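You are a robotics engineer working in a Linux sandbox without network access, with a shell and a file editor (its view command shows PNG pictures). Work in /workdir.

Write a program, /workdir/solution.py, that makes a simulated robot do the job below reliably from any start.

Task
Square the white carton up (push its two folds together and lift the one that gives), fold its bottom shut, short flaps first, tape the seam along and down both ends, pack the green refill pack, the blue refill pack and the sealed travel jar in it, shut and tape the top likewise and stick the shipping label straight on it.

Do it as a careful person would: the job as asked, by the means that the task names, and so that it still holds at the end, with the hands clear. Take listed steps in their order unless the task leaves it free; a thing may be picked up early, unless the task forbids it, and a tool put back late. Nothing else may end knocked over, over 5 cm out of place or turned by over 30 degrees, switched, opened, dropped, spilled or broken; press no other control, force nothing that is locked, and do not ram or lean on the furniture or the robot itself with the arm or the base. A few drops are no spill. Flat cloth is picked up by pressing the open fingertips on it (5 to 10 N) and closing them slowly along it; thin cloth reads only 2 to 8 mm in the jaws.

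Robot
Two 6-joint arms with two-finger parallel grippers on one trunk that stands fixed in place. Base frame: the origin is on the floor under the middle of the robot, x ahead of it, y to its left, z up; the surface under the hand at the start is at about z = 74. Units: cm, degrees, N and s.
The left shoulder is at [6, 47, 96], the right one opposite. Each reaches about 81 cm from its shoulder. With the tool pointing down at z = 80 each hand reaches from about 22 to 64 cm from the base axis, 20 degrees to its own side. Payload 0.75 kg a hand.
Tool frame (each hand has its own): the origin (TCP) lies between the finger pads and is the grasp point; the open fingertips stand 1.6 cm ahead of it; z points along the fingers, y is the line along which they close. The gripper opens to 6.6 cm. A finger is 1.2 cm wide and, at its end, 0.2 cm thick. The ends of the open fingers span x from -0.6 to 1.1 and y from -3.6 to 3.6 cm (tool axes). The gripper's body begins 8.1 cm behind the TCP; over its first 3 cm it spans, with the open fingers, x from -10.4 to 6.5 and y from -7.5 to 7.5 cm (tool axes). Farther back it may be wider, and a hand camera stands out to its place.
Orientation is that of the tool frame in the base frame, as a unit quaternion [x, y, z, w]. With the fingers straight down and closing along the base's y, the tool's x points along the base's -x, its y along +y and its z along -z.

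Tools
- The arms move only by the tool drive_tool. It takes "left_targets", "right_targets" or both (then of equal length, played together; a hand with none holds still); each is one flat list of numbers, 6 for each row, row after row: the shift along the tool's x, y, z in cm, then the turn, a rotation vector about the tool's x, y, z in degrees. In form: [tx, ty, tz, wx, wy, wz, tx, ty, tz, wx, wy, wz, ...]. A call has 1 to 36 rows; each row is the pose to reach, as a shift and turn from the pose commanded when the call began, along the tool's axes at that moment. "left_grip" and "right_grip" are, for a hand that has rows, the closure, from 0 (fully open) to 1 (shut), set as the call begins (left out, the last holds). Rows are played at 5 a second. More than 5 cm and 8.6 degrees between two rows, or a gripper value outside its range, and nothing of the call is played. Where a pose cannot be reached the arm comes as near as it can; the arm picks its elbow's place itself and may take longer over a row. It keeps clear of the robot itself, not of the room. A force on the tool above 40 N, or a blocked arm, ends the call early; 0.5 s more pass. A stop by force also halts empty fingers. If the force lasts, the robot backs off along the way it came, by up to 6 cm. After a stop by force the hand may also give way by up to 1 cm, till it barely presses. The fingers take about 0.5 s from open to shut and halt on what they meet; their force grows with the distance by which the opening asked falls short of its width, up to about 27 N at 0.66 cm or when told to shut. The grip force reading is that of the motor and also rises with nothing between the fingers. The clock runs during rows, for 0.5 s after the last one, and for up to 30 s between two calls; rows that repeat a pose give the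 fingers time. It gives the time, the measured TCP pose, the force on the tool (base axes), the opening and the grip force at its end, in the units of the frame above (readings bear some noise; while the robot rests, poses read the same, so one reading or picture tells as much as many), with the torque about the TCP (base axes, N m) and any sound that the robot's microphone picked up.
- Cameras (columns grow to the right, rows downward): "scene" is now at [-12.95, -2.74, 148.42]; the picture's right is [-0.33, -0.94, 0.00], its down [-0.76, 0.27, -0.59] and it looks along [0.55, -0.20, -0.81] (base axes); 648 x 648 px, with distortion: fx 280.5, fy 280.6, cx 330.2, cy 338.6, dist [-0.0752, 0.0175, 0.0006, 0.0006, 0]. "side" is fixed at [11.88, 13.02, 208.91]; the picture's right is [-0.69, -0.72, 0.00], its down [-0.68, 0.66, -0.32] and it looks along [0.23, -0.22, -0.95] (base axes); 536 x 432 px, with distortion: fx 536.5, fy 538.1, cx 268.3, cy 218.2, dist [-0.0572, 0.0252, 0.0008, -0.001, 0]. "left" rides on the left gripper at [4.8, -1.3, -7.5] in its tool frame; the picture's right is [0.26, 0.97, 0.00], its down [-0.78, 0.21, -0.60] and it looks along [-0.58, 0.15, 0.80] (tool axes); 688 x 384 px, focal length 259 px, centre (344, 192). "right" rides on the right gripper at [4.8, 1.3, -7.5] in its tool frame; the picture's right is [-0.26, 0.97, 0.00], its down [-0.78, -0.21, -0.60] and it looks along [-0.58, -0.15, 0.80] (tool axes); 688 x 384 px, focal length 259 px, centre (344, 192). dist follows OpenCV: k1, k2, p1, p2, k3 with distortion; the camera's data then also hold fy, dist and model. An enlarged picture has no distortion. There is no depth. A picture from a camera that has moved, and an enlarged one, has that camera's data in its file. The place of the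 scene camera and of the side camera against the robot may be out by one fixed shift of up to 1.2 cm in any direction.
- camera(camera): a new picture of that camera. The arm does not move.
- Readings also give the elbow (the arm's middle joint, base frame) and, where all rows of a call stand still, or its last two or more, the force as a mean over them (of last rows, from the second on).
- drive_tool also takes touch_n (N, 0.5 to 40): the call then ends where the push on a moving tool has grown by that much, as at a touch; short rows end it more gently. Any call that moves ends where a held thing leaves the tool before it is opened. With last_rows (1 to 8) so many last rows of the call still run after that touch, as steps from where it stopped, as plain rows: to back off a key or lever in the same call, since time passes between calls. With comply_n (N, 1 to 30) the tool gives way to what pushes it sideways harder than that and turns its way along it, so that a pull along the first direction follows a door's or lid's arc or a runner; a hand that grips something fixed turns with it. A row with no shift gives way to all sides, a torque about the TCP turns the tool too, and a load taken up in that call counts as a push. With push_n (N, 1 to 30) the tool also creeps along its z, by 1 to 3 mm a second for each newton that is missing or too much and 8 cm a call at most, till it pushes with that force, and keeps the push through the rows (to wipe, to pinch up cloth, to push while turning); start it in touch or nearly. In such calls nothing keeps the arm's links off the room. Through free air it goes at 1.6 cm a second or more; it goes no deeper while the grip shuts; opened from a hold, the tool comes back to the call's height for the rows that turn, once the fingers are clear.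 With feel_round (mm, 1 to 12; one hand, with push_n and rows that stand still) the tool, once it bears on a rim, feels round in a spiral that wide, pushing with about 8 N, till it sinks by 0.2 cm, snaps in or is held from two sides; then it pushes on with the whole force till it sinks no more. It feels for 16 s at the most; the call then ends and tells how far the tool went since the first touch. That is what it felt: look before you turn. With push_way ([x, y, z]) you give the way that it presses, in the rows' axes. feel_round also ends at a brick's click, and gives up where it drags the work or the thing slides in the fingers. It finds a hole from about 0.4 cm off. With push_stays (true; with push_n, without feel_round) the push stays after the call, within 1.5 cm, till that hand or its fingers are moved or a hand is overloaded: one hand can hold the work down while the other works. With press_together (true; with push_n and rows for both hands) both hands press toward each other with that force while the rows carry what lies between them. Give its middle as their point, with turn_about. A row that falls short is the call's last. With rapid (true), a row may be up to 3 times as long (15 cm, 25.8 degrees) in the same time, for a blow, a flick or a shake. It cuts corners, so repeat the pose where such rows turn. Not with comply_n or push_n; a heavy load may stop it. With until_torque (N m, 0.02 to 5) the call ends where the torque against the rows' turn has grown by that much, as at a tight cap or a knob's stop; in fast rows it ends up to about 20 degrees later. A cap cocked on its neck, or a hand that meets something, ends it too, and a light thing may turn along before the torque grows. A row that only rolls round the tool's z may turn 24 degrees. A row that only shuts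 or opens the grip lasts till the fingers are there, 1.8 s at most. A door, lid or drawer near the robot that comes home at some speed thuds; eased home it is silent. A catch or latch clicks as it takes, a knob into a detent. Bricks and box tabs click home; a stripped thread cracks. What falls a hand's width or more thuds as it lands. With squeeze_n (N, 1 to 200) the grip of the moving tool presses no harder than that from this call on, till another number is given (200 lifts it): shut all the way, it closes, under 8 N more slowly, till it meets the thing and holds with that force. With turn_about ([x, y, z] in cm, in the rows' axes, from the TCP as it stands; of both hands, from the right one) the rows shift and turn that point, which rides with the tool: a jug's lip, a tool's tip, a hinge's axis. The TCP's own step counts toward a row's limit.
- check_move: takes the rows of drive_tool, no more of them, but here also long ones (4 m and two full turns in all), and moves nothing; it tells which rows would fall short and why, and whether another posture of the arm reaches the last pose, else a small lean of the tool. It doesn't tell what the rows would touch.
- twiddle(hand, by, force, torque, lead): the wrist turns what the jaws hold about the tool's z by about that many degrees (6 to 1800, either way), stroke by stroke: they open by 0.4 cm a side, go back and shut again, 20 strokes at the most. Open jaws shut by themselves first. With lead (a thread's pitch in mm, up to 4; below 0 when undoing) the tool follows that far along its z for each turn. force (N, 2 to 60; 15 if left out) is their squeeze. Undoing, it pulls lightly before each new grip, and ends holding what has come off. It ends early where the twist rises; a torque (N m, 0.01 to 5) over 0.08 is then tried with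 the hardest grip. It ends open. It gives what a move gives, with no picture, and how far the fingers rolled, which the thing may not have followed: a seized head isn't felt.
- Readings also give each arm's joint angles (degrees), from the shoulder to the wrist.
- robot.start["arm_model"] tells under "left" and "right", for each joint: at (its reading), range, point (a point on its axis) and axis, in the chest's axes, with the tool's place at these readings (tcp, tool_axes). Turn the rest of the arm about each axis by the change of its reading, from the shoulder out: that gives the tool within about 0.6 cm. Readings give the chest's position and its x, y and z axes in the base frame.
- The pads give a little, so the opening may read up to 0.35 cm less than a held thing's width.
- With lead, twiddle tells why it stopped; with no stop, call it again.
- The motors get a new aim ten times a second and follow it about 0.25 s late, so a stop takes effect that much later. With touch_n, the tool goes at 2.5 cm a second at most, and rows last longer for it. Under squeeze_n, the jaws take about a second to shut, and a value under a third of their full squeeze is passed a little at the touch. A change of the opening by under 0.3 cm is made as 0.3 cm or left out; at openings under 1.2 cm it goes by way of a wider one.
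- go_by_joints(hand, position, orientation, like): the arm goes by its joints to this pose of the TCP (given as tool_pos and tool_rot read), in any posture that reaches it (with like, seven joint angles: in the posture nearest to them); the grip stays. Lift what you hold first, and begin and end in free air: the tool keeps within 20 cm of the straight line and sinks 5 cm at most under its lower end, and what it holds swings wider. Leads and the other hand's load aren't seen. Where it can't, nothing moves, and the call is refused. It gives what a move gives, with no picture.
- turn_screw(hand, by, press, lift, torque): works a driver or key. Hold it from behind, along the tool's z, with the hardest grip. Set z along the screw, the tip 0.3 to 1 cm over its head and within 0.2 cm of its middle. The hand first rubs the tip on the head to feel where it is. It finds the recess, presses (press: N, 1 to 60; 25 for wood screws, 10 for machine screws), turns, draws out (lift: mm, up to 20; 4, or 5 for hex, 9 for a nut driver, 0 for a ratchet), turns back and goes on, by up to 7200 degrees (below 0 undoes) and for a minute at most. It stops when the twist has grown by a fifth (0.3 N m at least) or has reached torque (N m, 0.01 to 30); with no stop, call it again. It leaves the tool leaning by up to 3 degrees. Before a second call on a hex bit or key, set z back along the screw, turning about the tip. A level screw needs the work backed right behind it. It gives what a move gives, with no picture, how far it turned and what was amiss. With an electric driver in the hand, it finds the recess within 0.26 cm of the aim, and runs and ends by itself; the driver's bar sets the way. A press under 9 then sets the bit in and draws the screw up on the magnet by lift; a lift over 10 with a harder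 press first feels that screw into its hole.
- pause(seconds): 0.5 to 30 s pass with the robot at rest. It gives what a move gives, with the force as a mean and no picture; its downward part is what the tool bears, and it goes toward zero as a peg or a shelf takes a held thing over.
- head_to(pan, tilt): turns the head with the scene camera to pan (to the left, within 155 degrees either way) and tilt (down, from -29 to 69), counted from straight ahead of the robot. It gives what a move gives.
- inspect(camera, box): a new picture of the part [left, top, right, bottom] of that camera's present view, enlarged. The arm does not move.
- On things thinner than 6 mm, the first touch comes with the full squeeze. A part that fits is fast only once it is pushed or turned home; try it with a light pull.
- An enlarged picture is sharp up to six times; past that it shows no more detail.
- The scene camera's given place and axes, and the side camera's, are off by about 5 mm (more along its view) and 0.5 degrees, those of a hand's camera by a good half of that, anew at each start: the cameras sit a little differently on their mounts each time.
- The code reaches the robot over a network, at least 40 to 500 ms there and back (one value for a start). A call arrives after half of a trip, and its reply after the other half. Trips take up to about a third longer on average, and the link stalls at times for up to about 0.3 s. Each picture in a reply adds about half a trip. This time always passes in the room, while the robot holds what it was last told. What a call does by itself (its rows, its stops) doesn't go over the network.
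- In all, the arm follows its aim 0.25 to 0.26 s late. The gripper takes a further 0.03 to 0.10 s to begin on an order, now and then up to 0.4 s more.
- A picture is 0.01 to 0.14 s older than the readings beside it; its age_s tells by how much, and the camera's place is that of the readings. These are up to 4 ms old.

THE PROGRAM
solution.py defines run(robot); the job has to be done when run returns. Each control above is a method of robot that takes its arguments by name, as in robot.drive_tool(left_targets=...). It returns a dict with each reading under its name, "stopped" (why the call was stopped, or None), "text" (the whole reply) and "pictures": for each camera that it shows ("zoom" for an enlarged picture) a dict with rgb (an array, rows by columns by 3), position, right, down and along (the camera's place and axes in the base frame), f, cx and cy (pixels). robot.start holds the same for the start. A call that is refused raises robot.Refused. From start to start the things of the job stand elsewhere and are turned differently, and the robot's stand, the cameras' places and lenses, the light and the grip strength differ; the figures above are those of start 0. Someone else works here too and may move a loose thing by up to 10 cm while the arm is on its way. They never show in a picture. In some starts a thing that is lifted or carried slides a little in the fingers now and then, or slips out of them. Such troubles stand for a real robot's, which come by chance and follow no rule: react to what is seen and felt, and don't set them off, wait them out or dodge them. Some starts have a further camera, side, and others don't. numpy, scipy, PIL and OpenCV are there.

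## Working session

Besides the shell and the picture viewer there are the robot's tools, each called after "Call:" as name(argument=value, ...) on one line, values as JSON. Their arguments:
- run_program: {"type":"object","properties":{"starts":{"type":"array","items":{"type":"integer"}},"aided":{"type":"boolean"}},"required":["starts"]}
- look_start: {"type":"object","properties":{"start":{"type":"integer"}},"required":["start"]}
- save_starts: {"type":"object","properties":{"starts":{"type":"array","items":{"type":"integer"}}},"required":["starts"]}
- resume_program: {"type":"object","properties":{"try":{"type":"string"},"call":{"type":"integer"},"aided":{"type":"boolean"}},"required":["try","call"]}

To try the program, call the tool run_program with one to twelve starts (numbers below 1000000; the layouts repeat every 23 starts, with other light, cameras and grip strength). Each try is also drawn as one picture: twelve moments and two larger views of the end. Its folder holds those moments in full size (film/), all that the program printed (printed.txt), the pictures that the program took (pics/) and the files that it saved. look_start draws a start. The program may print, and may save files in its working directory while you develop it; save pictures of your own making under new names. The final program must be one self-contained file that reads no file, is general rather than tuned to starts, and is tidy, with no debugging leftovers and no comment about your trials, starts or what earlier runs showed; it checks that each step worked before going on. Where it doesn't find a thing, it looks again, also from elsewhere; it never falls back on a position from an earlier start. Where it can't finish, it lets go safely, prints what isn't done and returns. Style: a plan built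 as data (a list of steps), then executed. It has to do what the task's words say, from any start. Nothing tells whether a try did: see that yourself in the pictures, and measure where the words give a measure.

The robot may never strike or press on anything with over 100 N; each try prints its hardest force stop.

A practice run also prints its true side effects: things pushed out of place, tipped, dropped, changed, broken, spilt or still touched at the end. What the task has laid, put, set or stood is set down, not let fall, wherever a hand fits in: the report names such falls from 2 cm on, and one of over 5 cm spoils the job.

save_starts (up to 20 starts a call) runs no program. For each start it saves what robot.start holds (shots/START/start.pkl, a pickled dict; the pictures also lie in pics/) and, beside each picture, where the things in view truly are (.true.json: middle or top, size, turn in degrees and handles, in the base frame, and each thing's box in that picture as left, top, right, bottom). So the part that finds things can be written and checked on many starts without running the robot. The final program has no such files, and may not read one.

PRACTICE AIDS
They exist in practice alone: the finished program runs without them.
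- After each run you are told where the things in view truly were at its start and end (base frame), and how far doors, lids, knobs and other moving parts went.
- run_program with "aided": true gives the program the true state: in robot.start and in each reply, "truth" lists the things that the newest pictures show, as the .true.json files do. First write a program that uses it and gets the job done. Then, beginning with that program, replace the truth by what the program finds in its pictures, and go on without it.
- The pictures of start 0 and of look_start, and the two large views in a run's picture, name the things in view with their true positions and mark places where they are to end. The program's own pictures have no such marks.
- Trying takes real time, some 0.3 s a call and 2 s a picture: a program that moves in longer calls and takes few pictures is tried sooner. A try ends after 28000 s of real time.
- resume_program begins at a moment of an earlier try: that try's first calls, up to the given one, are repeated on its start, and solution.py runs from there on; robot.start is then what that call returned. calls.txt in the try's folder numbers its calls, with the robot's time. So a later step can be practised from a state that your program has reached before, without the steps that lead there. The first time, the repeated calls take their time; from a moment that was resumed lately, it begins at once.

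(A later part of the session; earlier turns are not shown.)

Call:
run_program(starts=[1242,1244,1246,1248,1249,1251,1255,1259,1260,1262])

```text
start 1242: the program ran to its end; ended at 1518 s after 699 calls; force stops 0; side effects: none; picture: runs/163_start1242/film.png
truly, at the start (base frame, cm): white carton middle [47.8, -23.3, 74.2], turned -80.0 degrees; refill pack middle [31.2, 4.2, 76.0], turned -88.0 degrees; white carton inside top [42.4, -24.3, 81.8], turned -80.0 degrees; refill pack middle [40.9, 2.7, 76.0], turned 113.0 degrees; sealed travel jar middle [41.4, 14.2, 79.1], turned -78.0 degrees; shipping label middle [55.4, 3.3, 81.5], turned -67.0 degrees; white carton left bottom flap middle [37.8, -21.5, 74.8], turned to 0.0 degrees (shut 90.0, open 0.0); white carton front bottom flap middle [38.0, -25.1, 74.2], turned to 0.0 degrees (shut 90.0, open 0.0); label feeder middle [57.8, 4.3, 77.7], turned -67.0 degrees; white carton left wall middle [47.1, -19.8, 74.8], turned to 2.0 degrees (shut 90.0, open 0.0); white carton back bottom flap middle [40.7, -39.8, 75.1], turned to 0.0 degrees (shut 90.0, open 0.0)
truly, at the end (base frame, cm): white carton middle [45.0, -19.3, 80.2], turned -66.0 degrees; refill pack middle [35.9, -15.8, 76.7], turned 20.0 degrees; white carton inside top [38.0, -22.5, 74.8], turned -66.0 degrees; refill pack middle [41.1, -28.9, 76.7], turned 29.0 degrees; sealed travel jar middle [39.6, -21.7, 79.5], turned -53.0 degrees; shipping label middle [40.8, -21.7, 86.5], turned -156.0 degrees
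truly, parts that move: white carton left bottom flap turns from 90 (shut) to 0 (open) degrees: 0 at the start, 0 to 172 on the way, 89.7 at the end; white carton front bottom flap turns from 90 (shut) to 0 (open) degrees: 0 at the start, 0 to 91.1 on the way, 90 at the end; white carton left wall turns from 90 (shut) to 0 (open) degrees: 2 at the start, 2 to 135 on the way, 89.6 at the end; white carton back bottom flap turns from 90 (shut) to 0 (open) degrees: 0 at the start, -3.8 to 91.6 on the way, 90 at the end; white carton left top flap turns from 90 (shut) to 0 (open) degrees: 0 at the start, -3.3 to 160.8 on the way, 98.6 at the end; white carton front top flap turns from 90 (shut) to 0 (open) degrees: 0 at the start, -89.4 to 91.1 on the way, 90.8 at the end; white carton back wall turns from 90 (shut) to 0 (open) degrees: 178 at the start, 45 to 178 on the way, 90.4 at the end; white carton back top flap turns from 90 (shut) to 0 (open) degrees: 0 at the start, -4.2 to 91 on the way, 90.6 at the end
The carton is packed, taped and labelled.

start 1244: the program ran to its end; ended at 1810 s after 870 calls; force stops 0; side effects: none; picture: runs/163_start1244/film.png
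truly, at the start (base frame, cm): white carton middle [40.0, -17.5, 74.2], turned -90.0 degrees; refill pack middle [27.5, 5.0, 76.0], turned -86.0 degrees; white carton inside top [34.5, -17.5, 81.8], turned -90.0 degrees; refill pack middle [39.4, 0.4, 76.0], turned -115.0 degrees; sealed travel jar middle [32.7, 24.2, 79.1], turned 90.0 degrees; shipping label middle [50.0, 9.0, 81.5], turned -90.0 degrees; label feeder middle [52.6, 9.0, 77.7], turned -90.0 degrees; white carton left bottom flap middle [30.5, -14.0, 74.8], turned to 0.0 degrees (shut 90.0, open 0.0); white carton front bottom flap middle [30.1, -17.5, 74.2], turned to 0.0 degrees (shut 90.0, open 0.0); white carton left wall middle [40.0, -14.0, 74.8], turned to 2.0 degrees (shut 90.0, open 0.0); white carton back bottom flap middle [30.1, -32.5, 75.1], turned to 0.0 degrees (shut 90.0, open 0.0); white carton back wall middle [40.0, -32.5, 75.1], turned to 178.0 degrees (shut 90.0, open 0.0); white carton left top flap middle [49.5, -14.0, 74.8], turned to 0.0 degrees (shut 90.0, open 0.0); white carton front top flap middle [49.9, -17.5, 74.2], turned to 0.0 degrees (shut 90.0, open 0.0); white carton back top flap middle [49.9, -32.5, 75.1], turned to 0.0 degrees (shut 90.0, open 0.0)
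truly, at the end (base frame, cm): white carton middle [43.9, -12.6, 80.2], turned -92.0 degrees; refill pack middle [36.8, -5.9, 76.7], turned -6.0 degrees; white carton inside top [36.2, -12.4, 74.8], turned -92.0 degrees; refill pack middle [36.5, -19.8, 76.7], turned 171.0 degrees; sealed travel jar middle [38.3, -13.0, 79.5], turned 86.0 degrees; shipping label middle [39.1, -12.8, 86.5], turned 178.0 degrees; blue tape gun middle [40.6, -57.7, 76.9], turned 10.0 degrees
truly, parts that move: white carton left bottom flap turns from 90 (shut) to 0 (open) degrees: 0 at the start, 0 to 172 on the way, 89.7 at the end; white carton front bottom flap turns from 90 (shut) to 0 (open) degrees: 0 at the start, 0 to 90.8 on the way, 90 at the end; white carton left wall turns from 90 (shut) to 0 (open) degrees: 2 at the start, 2 to 135 on the way, 88.7 at the end; white carton back bottom flap turns from 90 (shut) to 0 (open) degrees: 0 at the start, -8.1 to 91.1 on the way, 90 at the end; white carton back wall turns from 90 (shut) to 0 (open) degrees: 178 at the start, 45 to 178 on the way, 91.3 at the end; white carton left top flap turns from 90 (shut) to 0 (open) degrees: 0 at the start, 0 to 161.5 on the way, 97.7 at the end; white carton front top flap turns from 90 (shut) to 0 (open) degrees: 0 at the start, -89.3 to 91 on the way, 90.7 at the end; white carton back top flap turns from 90 (shut) to 0 (open) degrees: 0 at the start, -2.8 to 90.7 on the way, 90.5 at the end
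Could not shut and tape the top: the tape does not run along the seam and down both ends.
The carton is packed, taped and labelled.

start 1246: the program ran to its end; ended at 1547 s after 706 calls; force stops 0; side effects: none; picture: runs/163_start1246/film.png
truly, at the start (base frame, cm): white carton middle [41.8, -15.1, 74.2], turned -83.0 degrees; refill pack middle [27.1, 10.4, 76.0], turned -79.0 degrees; white carton inside top [36.3, -15.9, 81.8], turned -83.0 degrees; refill pack middle [36.3, 15.5, 76.0], turned 77.0 degrees; sealed travel jar middle [42.0, 28.5, 79.1], turned 160.0 degrees; shipping label middle [46.7, 13.5, 81.5], turned -83.0 degrees; label feeder middle [49.3, 13.8, 77.7], turned -83.0 degrees; white carton left bottom flap middle [31.9, -12.9, 74.8], turned to 0.0 degrees (shut 90.0, open 0.0); white carton front bottom flap middle [32.0, -16.4, 74.2], turned to 0.0 degrees (shut 90.0, open 0.0); white carton left wall middle [41.3, -11.7, 74.8], turned to 2.0 degrees (shut 90.0, open 0.0); white carton left top flap middle [50.7, -10.4, 74.8], turned to 0.0 degrees (shut 90.0, open 0.0); white carton back bottom flap middle [33.9, -31.3, 75.1], turned to 0.0 degrees (shut 90.0, open 0.0); white carton front top flap middle [51.6, -13.9, 74.2], turned to 0.0 degrees (shut 90.0, open 0.0); white carton back wall middle [43.7, -30.0, 75.1], turned to 178.0 degrees (shut 90.0, open 0.0)
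truly, at the end (base frame, cm): white carton middle [39.1, -21.9, 80.2], turned -91.0 degrees; refill pack middle [32.8, -14.6, 76.7], turned -5.0 degrees; white carton inside top [31.4, -21.7, 74.8], turned -91.0 degrees; refill pack middle [30.8, -29.0, 76.7], turned 3.0 degrees; sealed travel jar middle [33.9, -21.8, 79.5], turned 158.0 degrees; shipping label middle [34.1, -22.0, 86.5], turned 178.0 degrees
truly, parts that move: white carton left bottom flap turns from 90 (shut) to 0 (open) degrees: 0 at the start, 0 to 172 on the way, 89.7 at the end; white carton front bottom flap turns from 90 (shut) to 0 (open) degrees: 0 at the start, -1.5 to 90.9 on the way, 90 at the end; white carton left wall turns from 90 (shut) to 0 (open) degrees: 2 at the start, 2 to 135 on the way, 88.9 at the end; white carton left top flap turns from 90 (shut) to 0 (open) degrees: 0 at the start, -0.6 to 161.6 on the way, 97 at the end; white carton back bottom flap turns from 90 (shut) to 0 (open) degrees: 0 at the start, -7.8 to 91.3 on the way, 90 at the end; white carton front top flap turns from 90 (shut) to 0 (open) degrees: 0 at the start, -92.3 to 91 on the way, 90.7 at the end; white carton back wall turns from 90 (shut) to 0 (open) degrees: 178 at the start, 45 to 178 on the way, 91 at the end; white carton back top flap turns from 90 (shut) to 0 (open) degrees: 0 at the start, -1.1 to 90.8 on the way, 90.5 at the end
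The carton is packed, taped and labelled.

start 1248: the program ran to its end; ended at 1582 s after 748 calls; force stops 0; side effects: none; picture: runs/163_start1248/film.png
truly, at the start (base frame, cm): refill pack middle [32.7, -15.0, 76.0], turned -104.0 degrees; white carton inside top [48.2, -18.2, 81.8], turned -92.0 degrees; refill pack middle [31.2, -0.3, 76.0], turned -91.0 degrees; sealed travel jar middle [32.5, 17.5, 79.1], turned 90.0 degrees; shipping label middle [52.8, 2.6, 81.5], turned -59.0 degrees; white carton left bottom flap middle [44.3, -14.5, 74.8], turned to 0.0 degrees (shut 90.0, open 0.0); white carton front bottom flap middle [43.8, -18.0, 74.2], turned to 0.0 degrees (shut 90.0, open 0.0); white carton back bottom flap middle [43.1, -33.0, 75.1], turned to 0.0 degrees (shut 90.0, open 0.0); label feeder middle [55.0, 3.9, 77.7], turned -59.0 degrees; white carton left wall middle [53.8, -14.9, 74.8], turned to 2.0 degrees (shut 90.0, open 0.0); white carton back wall middle [53.0, -33.4, 75.1], turned to 178.0 degrees (shut 90.0, open 0.0)
truly, at the end (base frame, cm): white carton middle [45.6, -18.1, 80.2], turned -56.0 degrees; refill pack middle [36.7, -17.4, 76.7], turned -150.0 degrees; white carton inside top [39.3, -22.4, 74.8], turned -56.0 degrees; refill pack middle [44.6, -28.9, 76.7], turned 34.0 degrees; sealed travel jar middle [41.5, -22.0, 79.5], turned 127.0 degrees; shipping label middle [41.5, -21.3, 86.4], turned -147.0 degrees
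truly, parts that move: white carton left bottom flap turns from 90 (shut) to 0 (open) degrees: 0 at the start, 0 to 172 on the way, 89.7 at the end; white carton front bottom flap turns from 90 (shut) to 0 (open) degrees: 0 at the start, 0 to 91.1 on the way, 89.9 at the end; white carton back bottom flap turns from 90 (shut) to 0 (open) degrees: 0 at the start, -6.6 to 91.4 on the way, 89.9 at the end; white carton left wall turns from 90 (shut) to 0 (open) degrees: 2 at the start, 2 to 135 on the way, 89.5 at the end; white carton back wall turns from 90 (shut) to 0 (open) degrees: 178 at the start, 45 to 178 on the way, 90.5 at the end; white carton left top flap turns from 90 (shut) to 0 (open) degrees: 0 at the start, -1.6 to 172 on the way, 103.4 at the end; white carton front top flap turns from 90 (shut) to 0 (open) degrees: 0 at the start, -88.9 to 91.5 on the way, 91 at the end; white carton right bottom flap turns from 90 (shut) to 0 (open) degrees: -0 at the start, -0 to 172 on the way, 89.7 at the end
The carton is packed, taped and labelled.

start 1249: the program ran to its end; ended at 1462 s after 733 calls; force stops 1, the hardest at 46 N; side effects: none; picture: runs/163_start1249/film.png
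truly, at the start (base frame, cm): refill pack middle [26.9, 6.0, 76.0], turned -102.0 degrees; white carton inside top [37.1, -16.4, 81.8], turned -96.0 degrees; refill pack middle [37.2, 5.2, 76.0], turned -70.0 degrees; sealed travel jar middle [33.4, 33.1, 79.1], turned -39.0 degrees; shipping label middle [47.2, 9.1, 81.5], turned -84.0 degrees; white carton left bottom flap middle [33.4, -12.5, 74.8], turned to 0.0 degrees (shut 90.0, open 0.0); white carton front bottom flap middle [32.6, -16.0, 74.2], turned to 0.0 degrees (shut 90.0, open 0.0); white carton left wall middle [42.8, -13.4, 74.8], turned to 2.0 degrees (shut 90.0, open 0.0); white carton back bottom flap middle [31.2, -30.9, 75.1], turned to 0.0 degrees (shut 90.0, open 0.0); white carton left top flap middle [52.3, -14.3, 74.8], turned to 0.0 degrees (shut 90.0, open 0.0); white carton back wall middle [41.0, -31.8, 75.1], turned to 178.0 degrees (shut 90.0, open 0.0); white carton front top flap middle [52.3, -17.9, 74.2], turned to 0.0 degrees (shut 90.0, open 0.0); label feeder middle [49.8, 9.4, 77.7], turned -84.0 degrees; white carton back top flap middle [50.9, -32.8, 75.1], turned to 0.0 degrees (shut 90.0, open 0.0)
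truly, at the end (base frame, cm): white carton middle [39.1, -12.2, 80.2], turned -95.0 degrees; refill pack middle [32.5, -4.9, 76.7], turned -13.0 degrees; refill pack middle [32.0, -18.7, 76.7], turned -178.0 degrees; sealed travel jar middle [33.4, -11.8, 79.5], turned -43.0 degrees; shipping label middle [34.3, -12.1, 86.5], turned 174.0 degrees; blue tape gun middle [42.0, -55.5, 76.9], turned 7.0 degrees
truly, parts that move: white carton left bottom flap turns from 90 (shut) to 0 (open) degrees: 0 at the start, 0 to 172 on the way, 89.7 at the end; white carton front bottom flap turns from 90 (shut) to 0 (open) degrees: 0 at the start, -0.3 to 90.6 on the way, 90 at the end; white carton left wall turns from 90 (shut) to 0 (open) degrees: 2 at the start, 2 to 135 on the way, 87.4 at the end; white carton back bottom flap turns from 90 (shut) to 0 (open) degrees: 0 at the start, -7.8 to 90.8 on the way, 90 at the end; white carton left top flap turns from 90 (shut) to 0 (open) degrees: 0 at the start, 0 to 161.1 on the way, 97.1 at the end; white carton back wall turns from 90 (shut) to 0 (open) degrees: 178 at the start, 45 to 178 on the way, 92.6 at the end; white carton front top flap turns from 90 (shut) to 0 (open) degrees: 0 at the start, -90.4 to 90.5 on the way, 90.5 at the end; white carton back top flap turns from 90 (shut) to 0 (open) degrees: 0 at the start, -1.7 to 90.5 on the way, 90.1 at the end
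The carton is packed, taped and labelled.

start 1251: the program ran to its end; ended at 1537 s after 715 calls; force stops 0; side effects: none; picture: runs/163_start1251/film.png
truly, at the start (base frame, cm): white carton middle [38.2, -26.2, 74.2], turned -88.0 degrees; refill pack middle [28.3, 16.8, 76.0], turned 0.0 degrees; white carton inside top [32.8, -26.4, 81.8], turned -88.0 degrees; refill pack middle [27.9, -0.2, 76.0], turned -112.0 degrees; sealed travel jar middle [54.3, -9.1, 79.1], turned -112.0 degrees; shipping label middle [53.4, 5.5, 81.5], turned -98.0 degrees; white carton left bottom flap middle [28.6, -23.0, 74.8], turned to 0.0 degrees (shut 90.0, open 0.0); white carton front bottom flap middle [28.3, -26.5, 74.2], turned to 0.0 degrees (shut 90.0, open 0.0); white carton left wall middle [38.1, -22.7, 74.8], turned to 2.0 degrees (shut 90.0, open 0.0); white carton left top flap middle [47.6, -22.4, 74.8], turned to 0.0 degrees (shut 90.0, open 0.0); label feeder middle [55.9, 5.2, 77.7], turned -98.0 degrees; white carton back bottom flap middle [28.8, -41.5, 75.1], turned to 0.0 degrees (shut 90.0, open 0.0); white carton front top flap middle [48.1, -25.9, 74.2], turned to 0.0 degrees (shut 90.0, open 0.0); white carton back wall middle [38.7, -41.2, 75.1], turned to 178.0 degrees (shut 90.0, open 0.0)
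truly, at the end (base frame, cm): white carton middle [39.6, -14.4, 80.2], turned -95.0 degrees; refill pack middle [33.7, -7.0, 76.7], turned -9.0 degrees; refill pack middle [32.3, -20.9, 76.7], turned 1.0 degrees; sealed travel jar middle [34.5, -14.2, 79.5], turned -118.0 degrees; shipping label middle [34.3, -14.3, 86.5], turned 176.0 degrees; blue tape gun middle [44.1, -64.4, 76.9], turned 25.0 degrees
truly, parts that move: white carton left bottom flap turns from 90 (shut) to 0 (open) degrees: 0 at the start, 0 to 172 on the way, 89.7 at the end; white carton front bottom flap turns from 90 (shut) to 0 (open) degrees: 0 at the start, -1.5 to 91 on the way, 90 at the end; white carton left wall turns from 90 (shut) to 0 (open) degrees: 2 at the start, 2 to 135 on the way, 89 at the end; white carton left top flap turns from 90 (shut) to 0 (open) degrees: 0 at the start, 0 to 161 on the way, 98 at the end; white carton back bottom flap turns from 90 (shut) to 0 (open) degrees: 0 at the start, -6.6 to 91.4 on the way, 90 at the end; white carton front top flap turns from 90 (shut) to 0 (open) degrees: 0 at the start, -91.1 to 91 on the way, 90.7 at the end; white carton back wall turns from 90 (shut) to 0 (open) degrees: 178 at the start, 45 to 178 on the way, 91 at the end; white carton back top flap turns from 90 (shut) to 0 (open) degrees: 0 at the start, -1.5 to 90.9 on the way, 90.2 at the end
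The carton is packed, taped and labelled.

start 1255: the program ran to its end; ended at 353 s after 205 calls; force stops 0; side effects: none; picture: runs/163_start1255/film.png
truly, at the start (base frame, cm): white carton middle [46.9, -30.2, 74.2], turned -77.0 degrees; refill pack middle [35.0, -9.2, 76.0], turned -98.0 degrees; white carton inside top [41.5, -31.4, 81.8], turned -77.0 degrees; refill pack middle [47.3, -4.1, 76.0], turned 80.0 degrees; sealed travel jar middle [50.5, 15.8, 79.1], turned -137.0 degrees; shipping label middle [63.4, -5.2, 81.5], turned -91.0 degrees; white carton left bottom flap middle [36.8, -28.9, 74.8], turned to 0.0 degrees (shut 90.0, open 0.0); white carton front bottom flap middle [37.2, -32.4, 74.2], turned to 0.0 degrees (shut 90.0, open 0.0); white carton back bottom flap middle [40.6, -47.0, 75.1], turned to 0.0 degrees (shut 90.0, open 0.0); white carton left wall middle [46.1, -26.7, 74.8], turned to 2.0 degrees (shut 90.0, open 0.0); white carton back wall middle [50.2, -44.8, 75.1], turned to 178.0 degrees (shut 90.0, open 0.0); white carton left top flap middle [55.3, -24.6, 74.8], turned to 0.0 degrees (shut 90.0, open 0.0); white carton front top flap middle [56.5, -27.9, 74.2], turned to 0.0 degrees (shut 90.0, open 0.0); white carton back top flap middle [59.9, -42.5, 75.1], turned to 0.0 degrees (shut 90.0, open 0.0); label feeder middle [66.0, -5.2, 77.7], turned -91.0 degrees; blue tape gun middle [51.6, -62.4, 76.9], turned 12.0 degrees
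truly, at the end (base frame, cm): white carton middle [46.9, -30.2, 74.2], turned -77.0 degrees; refill pack middle [47.9, 28.7, 76.0], turned 1.0 degrees; white carton inside top [41.5, -31.4, 81.8], turned -77.0 degrees; refill pack middle [56.2, -4.6, 76.0], turned 88.0 degrees; sealed travel jar middle [59.6, 28.9, 79.1], turned -138.0 degrees; shipping label middle [63.4, -5.2, 81.5], turned -91.0 degrees; white carton back bottom flap middle [40.6, -47.0, 75.1], turned to 0.0 degrees (shut 90.0, open 0.0)
truly, parts that move: white carton left bottom flap turns from 90 (shut) to 0 (open) degrees: 0 at the start, 0 to 0 on the way, 0 at the end; white carton front bottom flap turns from 90 (shut) to 0 (open) degrees: 0 at the start, 0 to 0 on the way, 0 at the end; white carton back bottom flap turns from 90 (shut) to 0 (open) degrees: 0 at the start, 0 to 0 on the way, 0 at the end; white carton left wall turns from 90 (shut) to 0 (open) degrees: 2 at the start, 2 to 2 on the way, 2 at the end; white carton back wall turns from 90 (shut) to 0 (open) degrees: 178 at the start, 178 to 178 on the way, 178 at the end; white carton left top flap turns from 90 (shut) to 0 (open) degrees: 0 at the start, 0 to 0 on the way, 0 at the end; white carton front top flap turns from 90 (shut) to 0 (open) degrees: 0 at the start, 0 to 0 on the way, 0 at the end; white carton back top flap turns from 90 (shut) to 0 (open) degrees: 0 at the start, 0 to 0 on the way, 0 at the end
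Could not make room for the carton: the goods could not be moved out of the way.
Could not make room for the carton: the goods could not be moved out of the way.
Could not make room for the carton: the goods could not be moved out of the way.
Could not make room for the carton: the goods could not be moved out of the way.
Not done: make room for the carton; square the carton up; stand it with its bottom up; fold the short flaps of the bottom; shut and tape the bottom; turn it over; spread its far flap; pack the green refill pack; pack the blue refill pack; pack the travel jar; fold the short flaps of the top; shut and tape the top; stick the label on; have the label sit straight

start 1259: the program ran to its end; ended at 1421 s after 713 calls; force stops 0; side effects: none; picture: runs/163_start1259/film.png
truly, at the start (base frame, cm): white carton middle [48.7, -21.4, 74.2], turned -89.0 degrees; refill pack middle [36.1, 2.4, 76.0], turned -91.0 degrees; white carton inside top [43.2, -21.5, 81.8], turned -89.0 degrees; refill pack middle [47.1, 1.5, 76.0], turned -15.0 degrees; sealed travel jar middle [44.9, 25.3, 79.1], turned 49.0 degrees; shipping label middle [60.5, 8.2, 81.5], turned -96.0 degrees; white carton left bottom flap middle [39.1, -18.1, 74.8], turned to 0.0 degrees (shut 90.0, open 0.0); label feeder middle [63.1, 7.9, 77.7], turned -96.0 degrees; white carton front bottom flap middle [38.8, -21.6, 74.2], turned to 0.0 degrees (shut 90.0, open 0.0); white carton left wall middle [48.6, -17.9, 74.8], turned to 2.0 degrees (shut 90.0, open 0.0); white carton back bottom flap middle [39.2, -36.6, 75.1], turned to 0.0 degrees (shut 90.0, open 0.0); white carton left top flap middle [58.1, -17.6, 74.8], turned to 0.0 degrees (shut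 90.0, open 0.0); white carton back wall middle [49.0, -36.4, 75.1], turned to 178.0 degrees (shut 90.0, open 0.0)
truly, at the end (base frame, cm): white carton middle [47.8, -15.2, 80.2], turned -90.0 degrees; refill pack middle [40.9, -8.3, 76.7], turned 172.0 degrees; white carton inside top [40.1, -15.2, 74.8], turned -90.0 degrees; refill pack middle [40.2, -22.6, 76.7], turned 3.0 degrees; sealed travel jar middle [41.5, -15.4, 79.5], turned 54.0 degrees; shipping label middle [42.8, -15.3, 86.5], turned 179.0 degrees
truly, parts that move: white carton left bottom flap turns from 90 (shut) to 0 (open) degrees: 0 at the start, 0 to 168.9 on the way, 89.7 at the end; white carton front bottom flap turns from 90 (shut) to 0 (open) degrees: 0 at the start, 0 to 90.7 on the way, 90 at the end; white carton left wall turns from 90 (shut) to 0 (open) degrees: 2 at the start, 2 to 135 on the way, 88.9 at the end; white carton back bottom flap turns from 90 (shut) to 0 (open) degrees: 0 at the start, -7.4 to 91.1 on the way, 90 at the end; white carton left top flap turns from 90 (shut) to 0 (open) degrees: 0 at the start, -2.5 to 160.8 on the way, 96.7 at the end; white carton back wall turns from 90 (shut) to 0 (open) degrees: 178 at the start, 45 to 178 on the way, 91.1 at the end; white carton front top flap turns from 90 (shut) to 0 (open) degrees: 0 at the start, -90.9 to 91 on the way, 90.6 at the end; white carton right bottom flap turns from 90 (shut) to 0 (open) degrees: -0 at the start, -0 to 172 on the way, 89.7 at the end
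The carton is packed, taped and labelled.

start 1260: the program ran to its end; ended at 417 s after 183 calls; force stops 0; side effects: order box left bottom is still touched; picture: runs/163_start1260/film.png
truly, at the start (base frame, cm): white carton middle [32.3, -8.5, 74.2], turned -80.0 degrees; refill pack middle [31.3, 12.2, 76.0], turned -168.0 degrees; white carton inside top [27.0, -9.5, 81.8], turned -80.0 degrees; refill pack middle [24.9, 40.0, 76.0], turned 179.0 degrees; sealed travel jar middle [31.0, 32.4, 79.1], turned -84.0 degrees; shipping label middle [47.2, 11.5, 81.5], turned -94.0 degrees; white carton left wall middle [31.7, -5.0, 74.8], turned to 2.0 degrees (shut 90.0, open 0.0); white carton left top flap middle [41.0, -3.3, 74.8], turned to 0.0 degrees (shut 90.0, open 0.0); white carton front top flap middle [42.1, -6.7, 74.2], turned to 0.0 degrees (shut 90.0, open 0.0); white carton left bottom flap middle [22.4, -6.7, 74.8], turned to 0.0 degrees (shut 90.0, open 0.0); white carton front bottom flap middle [22.6, -10.3, 74.2], turned to 0.0 degrees (shut 90.0, open 0.0); label feeder middle [49.8, 11.3, 77.7], turned -94.0 degrees; white carton back wall middle [35.0, -23.2, 75.1], turned to 178.0 degrees (shut 90.0, open 0.0); white carton back top flap middle [44.7, -21.5, 75.1], turned to 0.0 degrees (shut 90.0, open 0.0); white carton back bottom flap middle [25.3, -25.0, 75.1], turned to 0.0 degrees (shut 90.0, open 0.0)
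truly, at the end (base frame, cm): white carton middle [32.9, -8.9, 76.5], turned -82.0 degrees; refill pack middle [47.3, 38.1, 76.0], turned 0.0 degrees; refill pack middle [24.9, 40.0, 76.0], turned 179.0 degrees; sealed travel jar middle [58.9, 38.2, 79.1], turned -83.0 degrees; shipping label middle [47.4, 11.5, 81.5], turned -94.0 degrees; blue tape gun middle [36.0, -66.2, 76.9], turned 25.0 degrees
truly, parts that move: white carton left wall turns from 90 (shut) to 0 (open) degrees: 2 at the start, 2 to 135 on the way, 114.6 at the end; white carton left top flap turns from 90 (shut) to 0 (open) degrees: 0 at the start, 0 to 21.3 on the way, 11.2 at the end; white carton front top flap turns from 90 (shut) to 0 (open) degrees: 0 at the start, 0 to 0.6 on the way, 0.5 at the end; white carton left bottom flap turns from 90 (shut) to 0 (open) degrees: 0 at the start, 0 to 10.1 on the way, 6.2 at the end; white carton front bottom flap turns from 90 (shut) to 0 (open) degrees: 0 at the start, 0 to 0.8 on the way, 0.8 at the end; white carton back wall turns from 90 (shut) to 0 (open) degrees: 178 at the start, 45 to 178 on the way, 65.4 at the end; white carton back top flap turns from 90 (shut) to 0 (open) degrees: 0 at the start, -14.6 to 0 on the way, -2.7 at the end; white carton back bottom flap turns from 90 (shut) to 0 (open) degrees: 0 at the start, -5.8 to 0.4 on the way, -1.3 at the end
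Could not square the carton up: the carton is not to be seen.
Could not square the carton up: the right arm cannot reach far enough.
Could not square the carton up: the right arm cannot reach far enough.
Could not square the carton up: the right arm cannot reach far enough.
Not done: square the carton up; stand it with its bottom up; fold the short flaps of the bottom; shut and tape the bottom; turn it over; spread its far flap; pack the green refill pack; pack the blue refill pack; pack the travel jar; fold the short flaps of the top; shut and tape the top; stick the label on; have the label sit straight

start 1262: the program ran to its end; ended at 492 s after 216 calls; force stops 1, the hardest at 40 N; side effects: none; picture: runs/163_start1262/film.png
truly, at the start (base frame, cm): white carton middle [34.3, -27.7, 74.2], turned -76.0 degrees; refill pack middle [25.2, 10.7, 76.0], turned -135.0 degrees; white carton inside top [29.0, -29.0, 81.8], turned -76.0 degrees; refill pack middle [27.7, -3.8, 76.0], turned -168.0 degrees; sealed travel jar middle [37.9, 23.2, 79.1], turned -118.0 degrees; shipping label middle [42.4, -0.1, 81.5], turned -73.0 degrees; white carton back top flap middle [47.5, -39.9, 75.1], turned to 0.0 degrees (shut 90.0, open 0.0); white carton back wall middle [37.9, -42.3, 75.1], turned to 178.0 degrees (shut 90.0, open 0.0); white carton front top flap middle [43.9, -25.3, 74.2], turned to 0.0 degrees (shut 90.0, open 0.0); white carton left top flap middle [42.7, -22.0, 74.8], turned to 0.0 degrees (shut 90.0, open 0.0); white carton back bottom flap middle [28.3, -44.6, 75.1], turned to 0.0 degrees (shut 90.0, open 0.0); white carton left wall middle [33.5, -24.3, 74.8], turned to 2.0 degrees (shut 90.0, open 0.0);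 label feeder middle [44.9, 0.6, 77.7], turned -73.0 degrees; white carton front bottom flap middle [24.7, -30.1, 74.2], turned to 0.0 degrees (shut 90.0, open 0.0); white carton left bottom flap middle [24.3, -26.6, 74.8], turned to 0.0 degrees (shut 90.0, open 0.0); blue tape gun middle [44.3, -61.6, 76.9], turned -10.0 degrees
truly, at the end (base frame, cm): white carton middle [26.6, -17.9, 90.8], turned -78.0 degrees; refill pack middle [47.5, 33.7, 76.0], turned 0.0 degrees; white carton inside top [34.3, -18.8, 96.2], turned -78.0 degrees; refill pack middle [32.6, 33.7, 76.0], turned 1.0 degrees; sealed travel jar middle [59.4, 33.9, 79.1], turned -118.0 degrees; shipping label middle [42.4, -0.1, 81.5], turned -73.0 degrees; blue tape gun middle [44.1, -68.8, 76.9], turned -8.0 degrees; white carton right bottom flap middle [36.5, -31.4, 94.8], turned to -0.0 degrees (shut 90.0, open 0.0)
truly, parts that move: white carton back top flap turns from 90 (shut) to 0 (open) degrees: 0 at the start, -1.8 to 2.1 on the way, 0.9 at the end; white carton back wall turns from 90 (shut) to 0 (open) degrees: 178 at the start, 45 to 178 on the way, 98.1 at the end; white carton front top flap turns from 90 (shut) to 0 (open) degrees: 0 at the start, 0 to 1.3 on the way, 1.2 at the end; white carton left top flap turns from 90 (shut) to 0 (open) degrees: 0 at the start, 0 to 4.8 on the way, 1.2 at the end; white carton back bottom flap turns from 90 (shut) to 0 (open) degrees: 0 at the start, -6.2 to 3.2 on the way, -0.2 at the end; white carton left wall turns from 90 (shut) to 0 (open) degrees: 2 at the start, 2 to 135 on the way, 81.9 at the end; white carton front bottom flap turns from 90 (shut) to 0 (open) degrees: 0 at the start, 0 to 0.1 on the way, 0.1 at the end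; white carton left bottom flap turns from 90 (shut) to 0 (open) degrees: 0 at the start, 0 to 0 on the way, 0 at the end
Could not stand it with its bottom up: the carton is not to be seen.
Could not stand it with its bottom up: the carton is not to be seen.
Could not stand it with its bottom up: the carton is not to be seen.
Could not stand it with its bottom up: the carton is not to be seen.
Not done: stand it with its bottom up; fold the short flaps of the bottom; shut and tape the bottom; turn it over; spread its far flap; pack the green refill pack; pack the blue refill pack; pack the travel jar; fold the short flaps of the top; shut and tape the top; stick the label on; have the label sit straight
```

```bash
cd /workdir; ls runs | tail -12; wc -l src/*.py; ls runs/163_start1255 runs/163_start1255/pics | head -60
```

```text
161_start1225
162_start1225
163_start1242
163_start1244
163_start1246
163_start1248
163_start1249
163_start1251
163_start1255
163_start1259
163_start1260
163_start1262
   127 src/a_geo.py
   335 src/b_arm.py
   180 src/c_eye.py
   154 src/d_fit.py
   120 src/d_model.py
   309 src/e_sight.py
   153 src/e_ways.py
  1090 src/f_job.py
  2468 total
runs/163_start1255:
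calls.txt
film
film.png
pics
printed.txt
solution.py

runs/163_start1255/pics:
000_left.json
000_left.png
000_right.json
000_right.png
000_scene.json
000_scene.png
000_side.json
000_side.png
002_scene.json
002_scene.png
008_zoom.json
008_zoom.png
011_zoom.json
011_zoom.png
013_zoom.json
013_zoom.png
016_zoom.json
016_zoom.png
018_zoom.json
018_zoom.png
021_zoom.json
021_zoom.png
023_zoom.json
023_zoom.png
027_zoom.json
027_zoom.png
030_zoom.json
030_zoom.png
035_zoom.json
035_zoom.png
037_zoom.json
037_zoom.png
040_zoom.json
040_zoom.png
042_zoom.json
042_zoom.png
046_zoom.json
046_zoom.png
048_zoom.json
048_zoom.png
051_zoom.json
051_zoom.png
053_zoom.json
053_zoom.png
056_zoom.json
056_zoom.png
057_zoom.json
057_zoom.png
058_zoom.json
058_zoom.png
059_zoom.json
```

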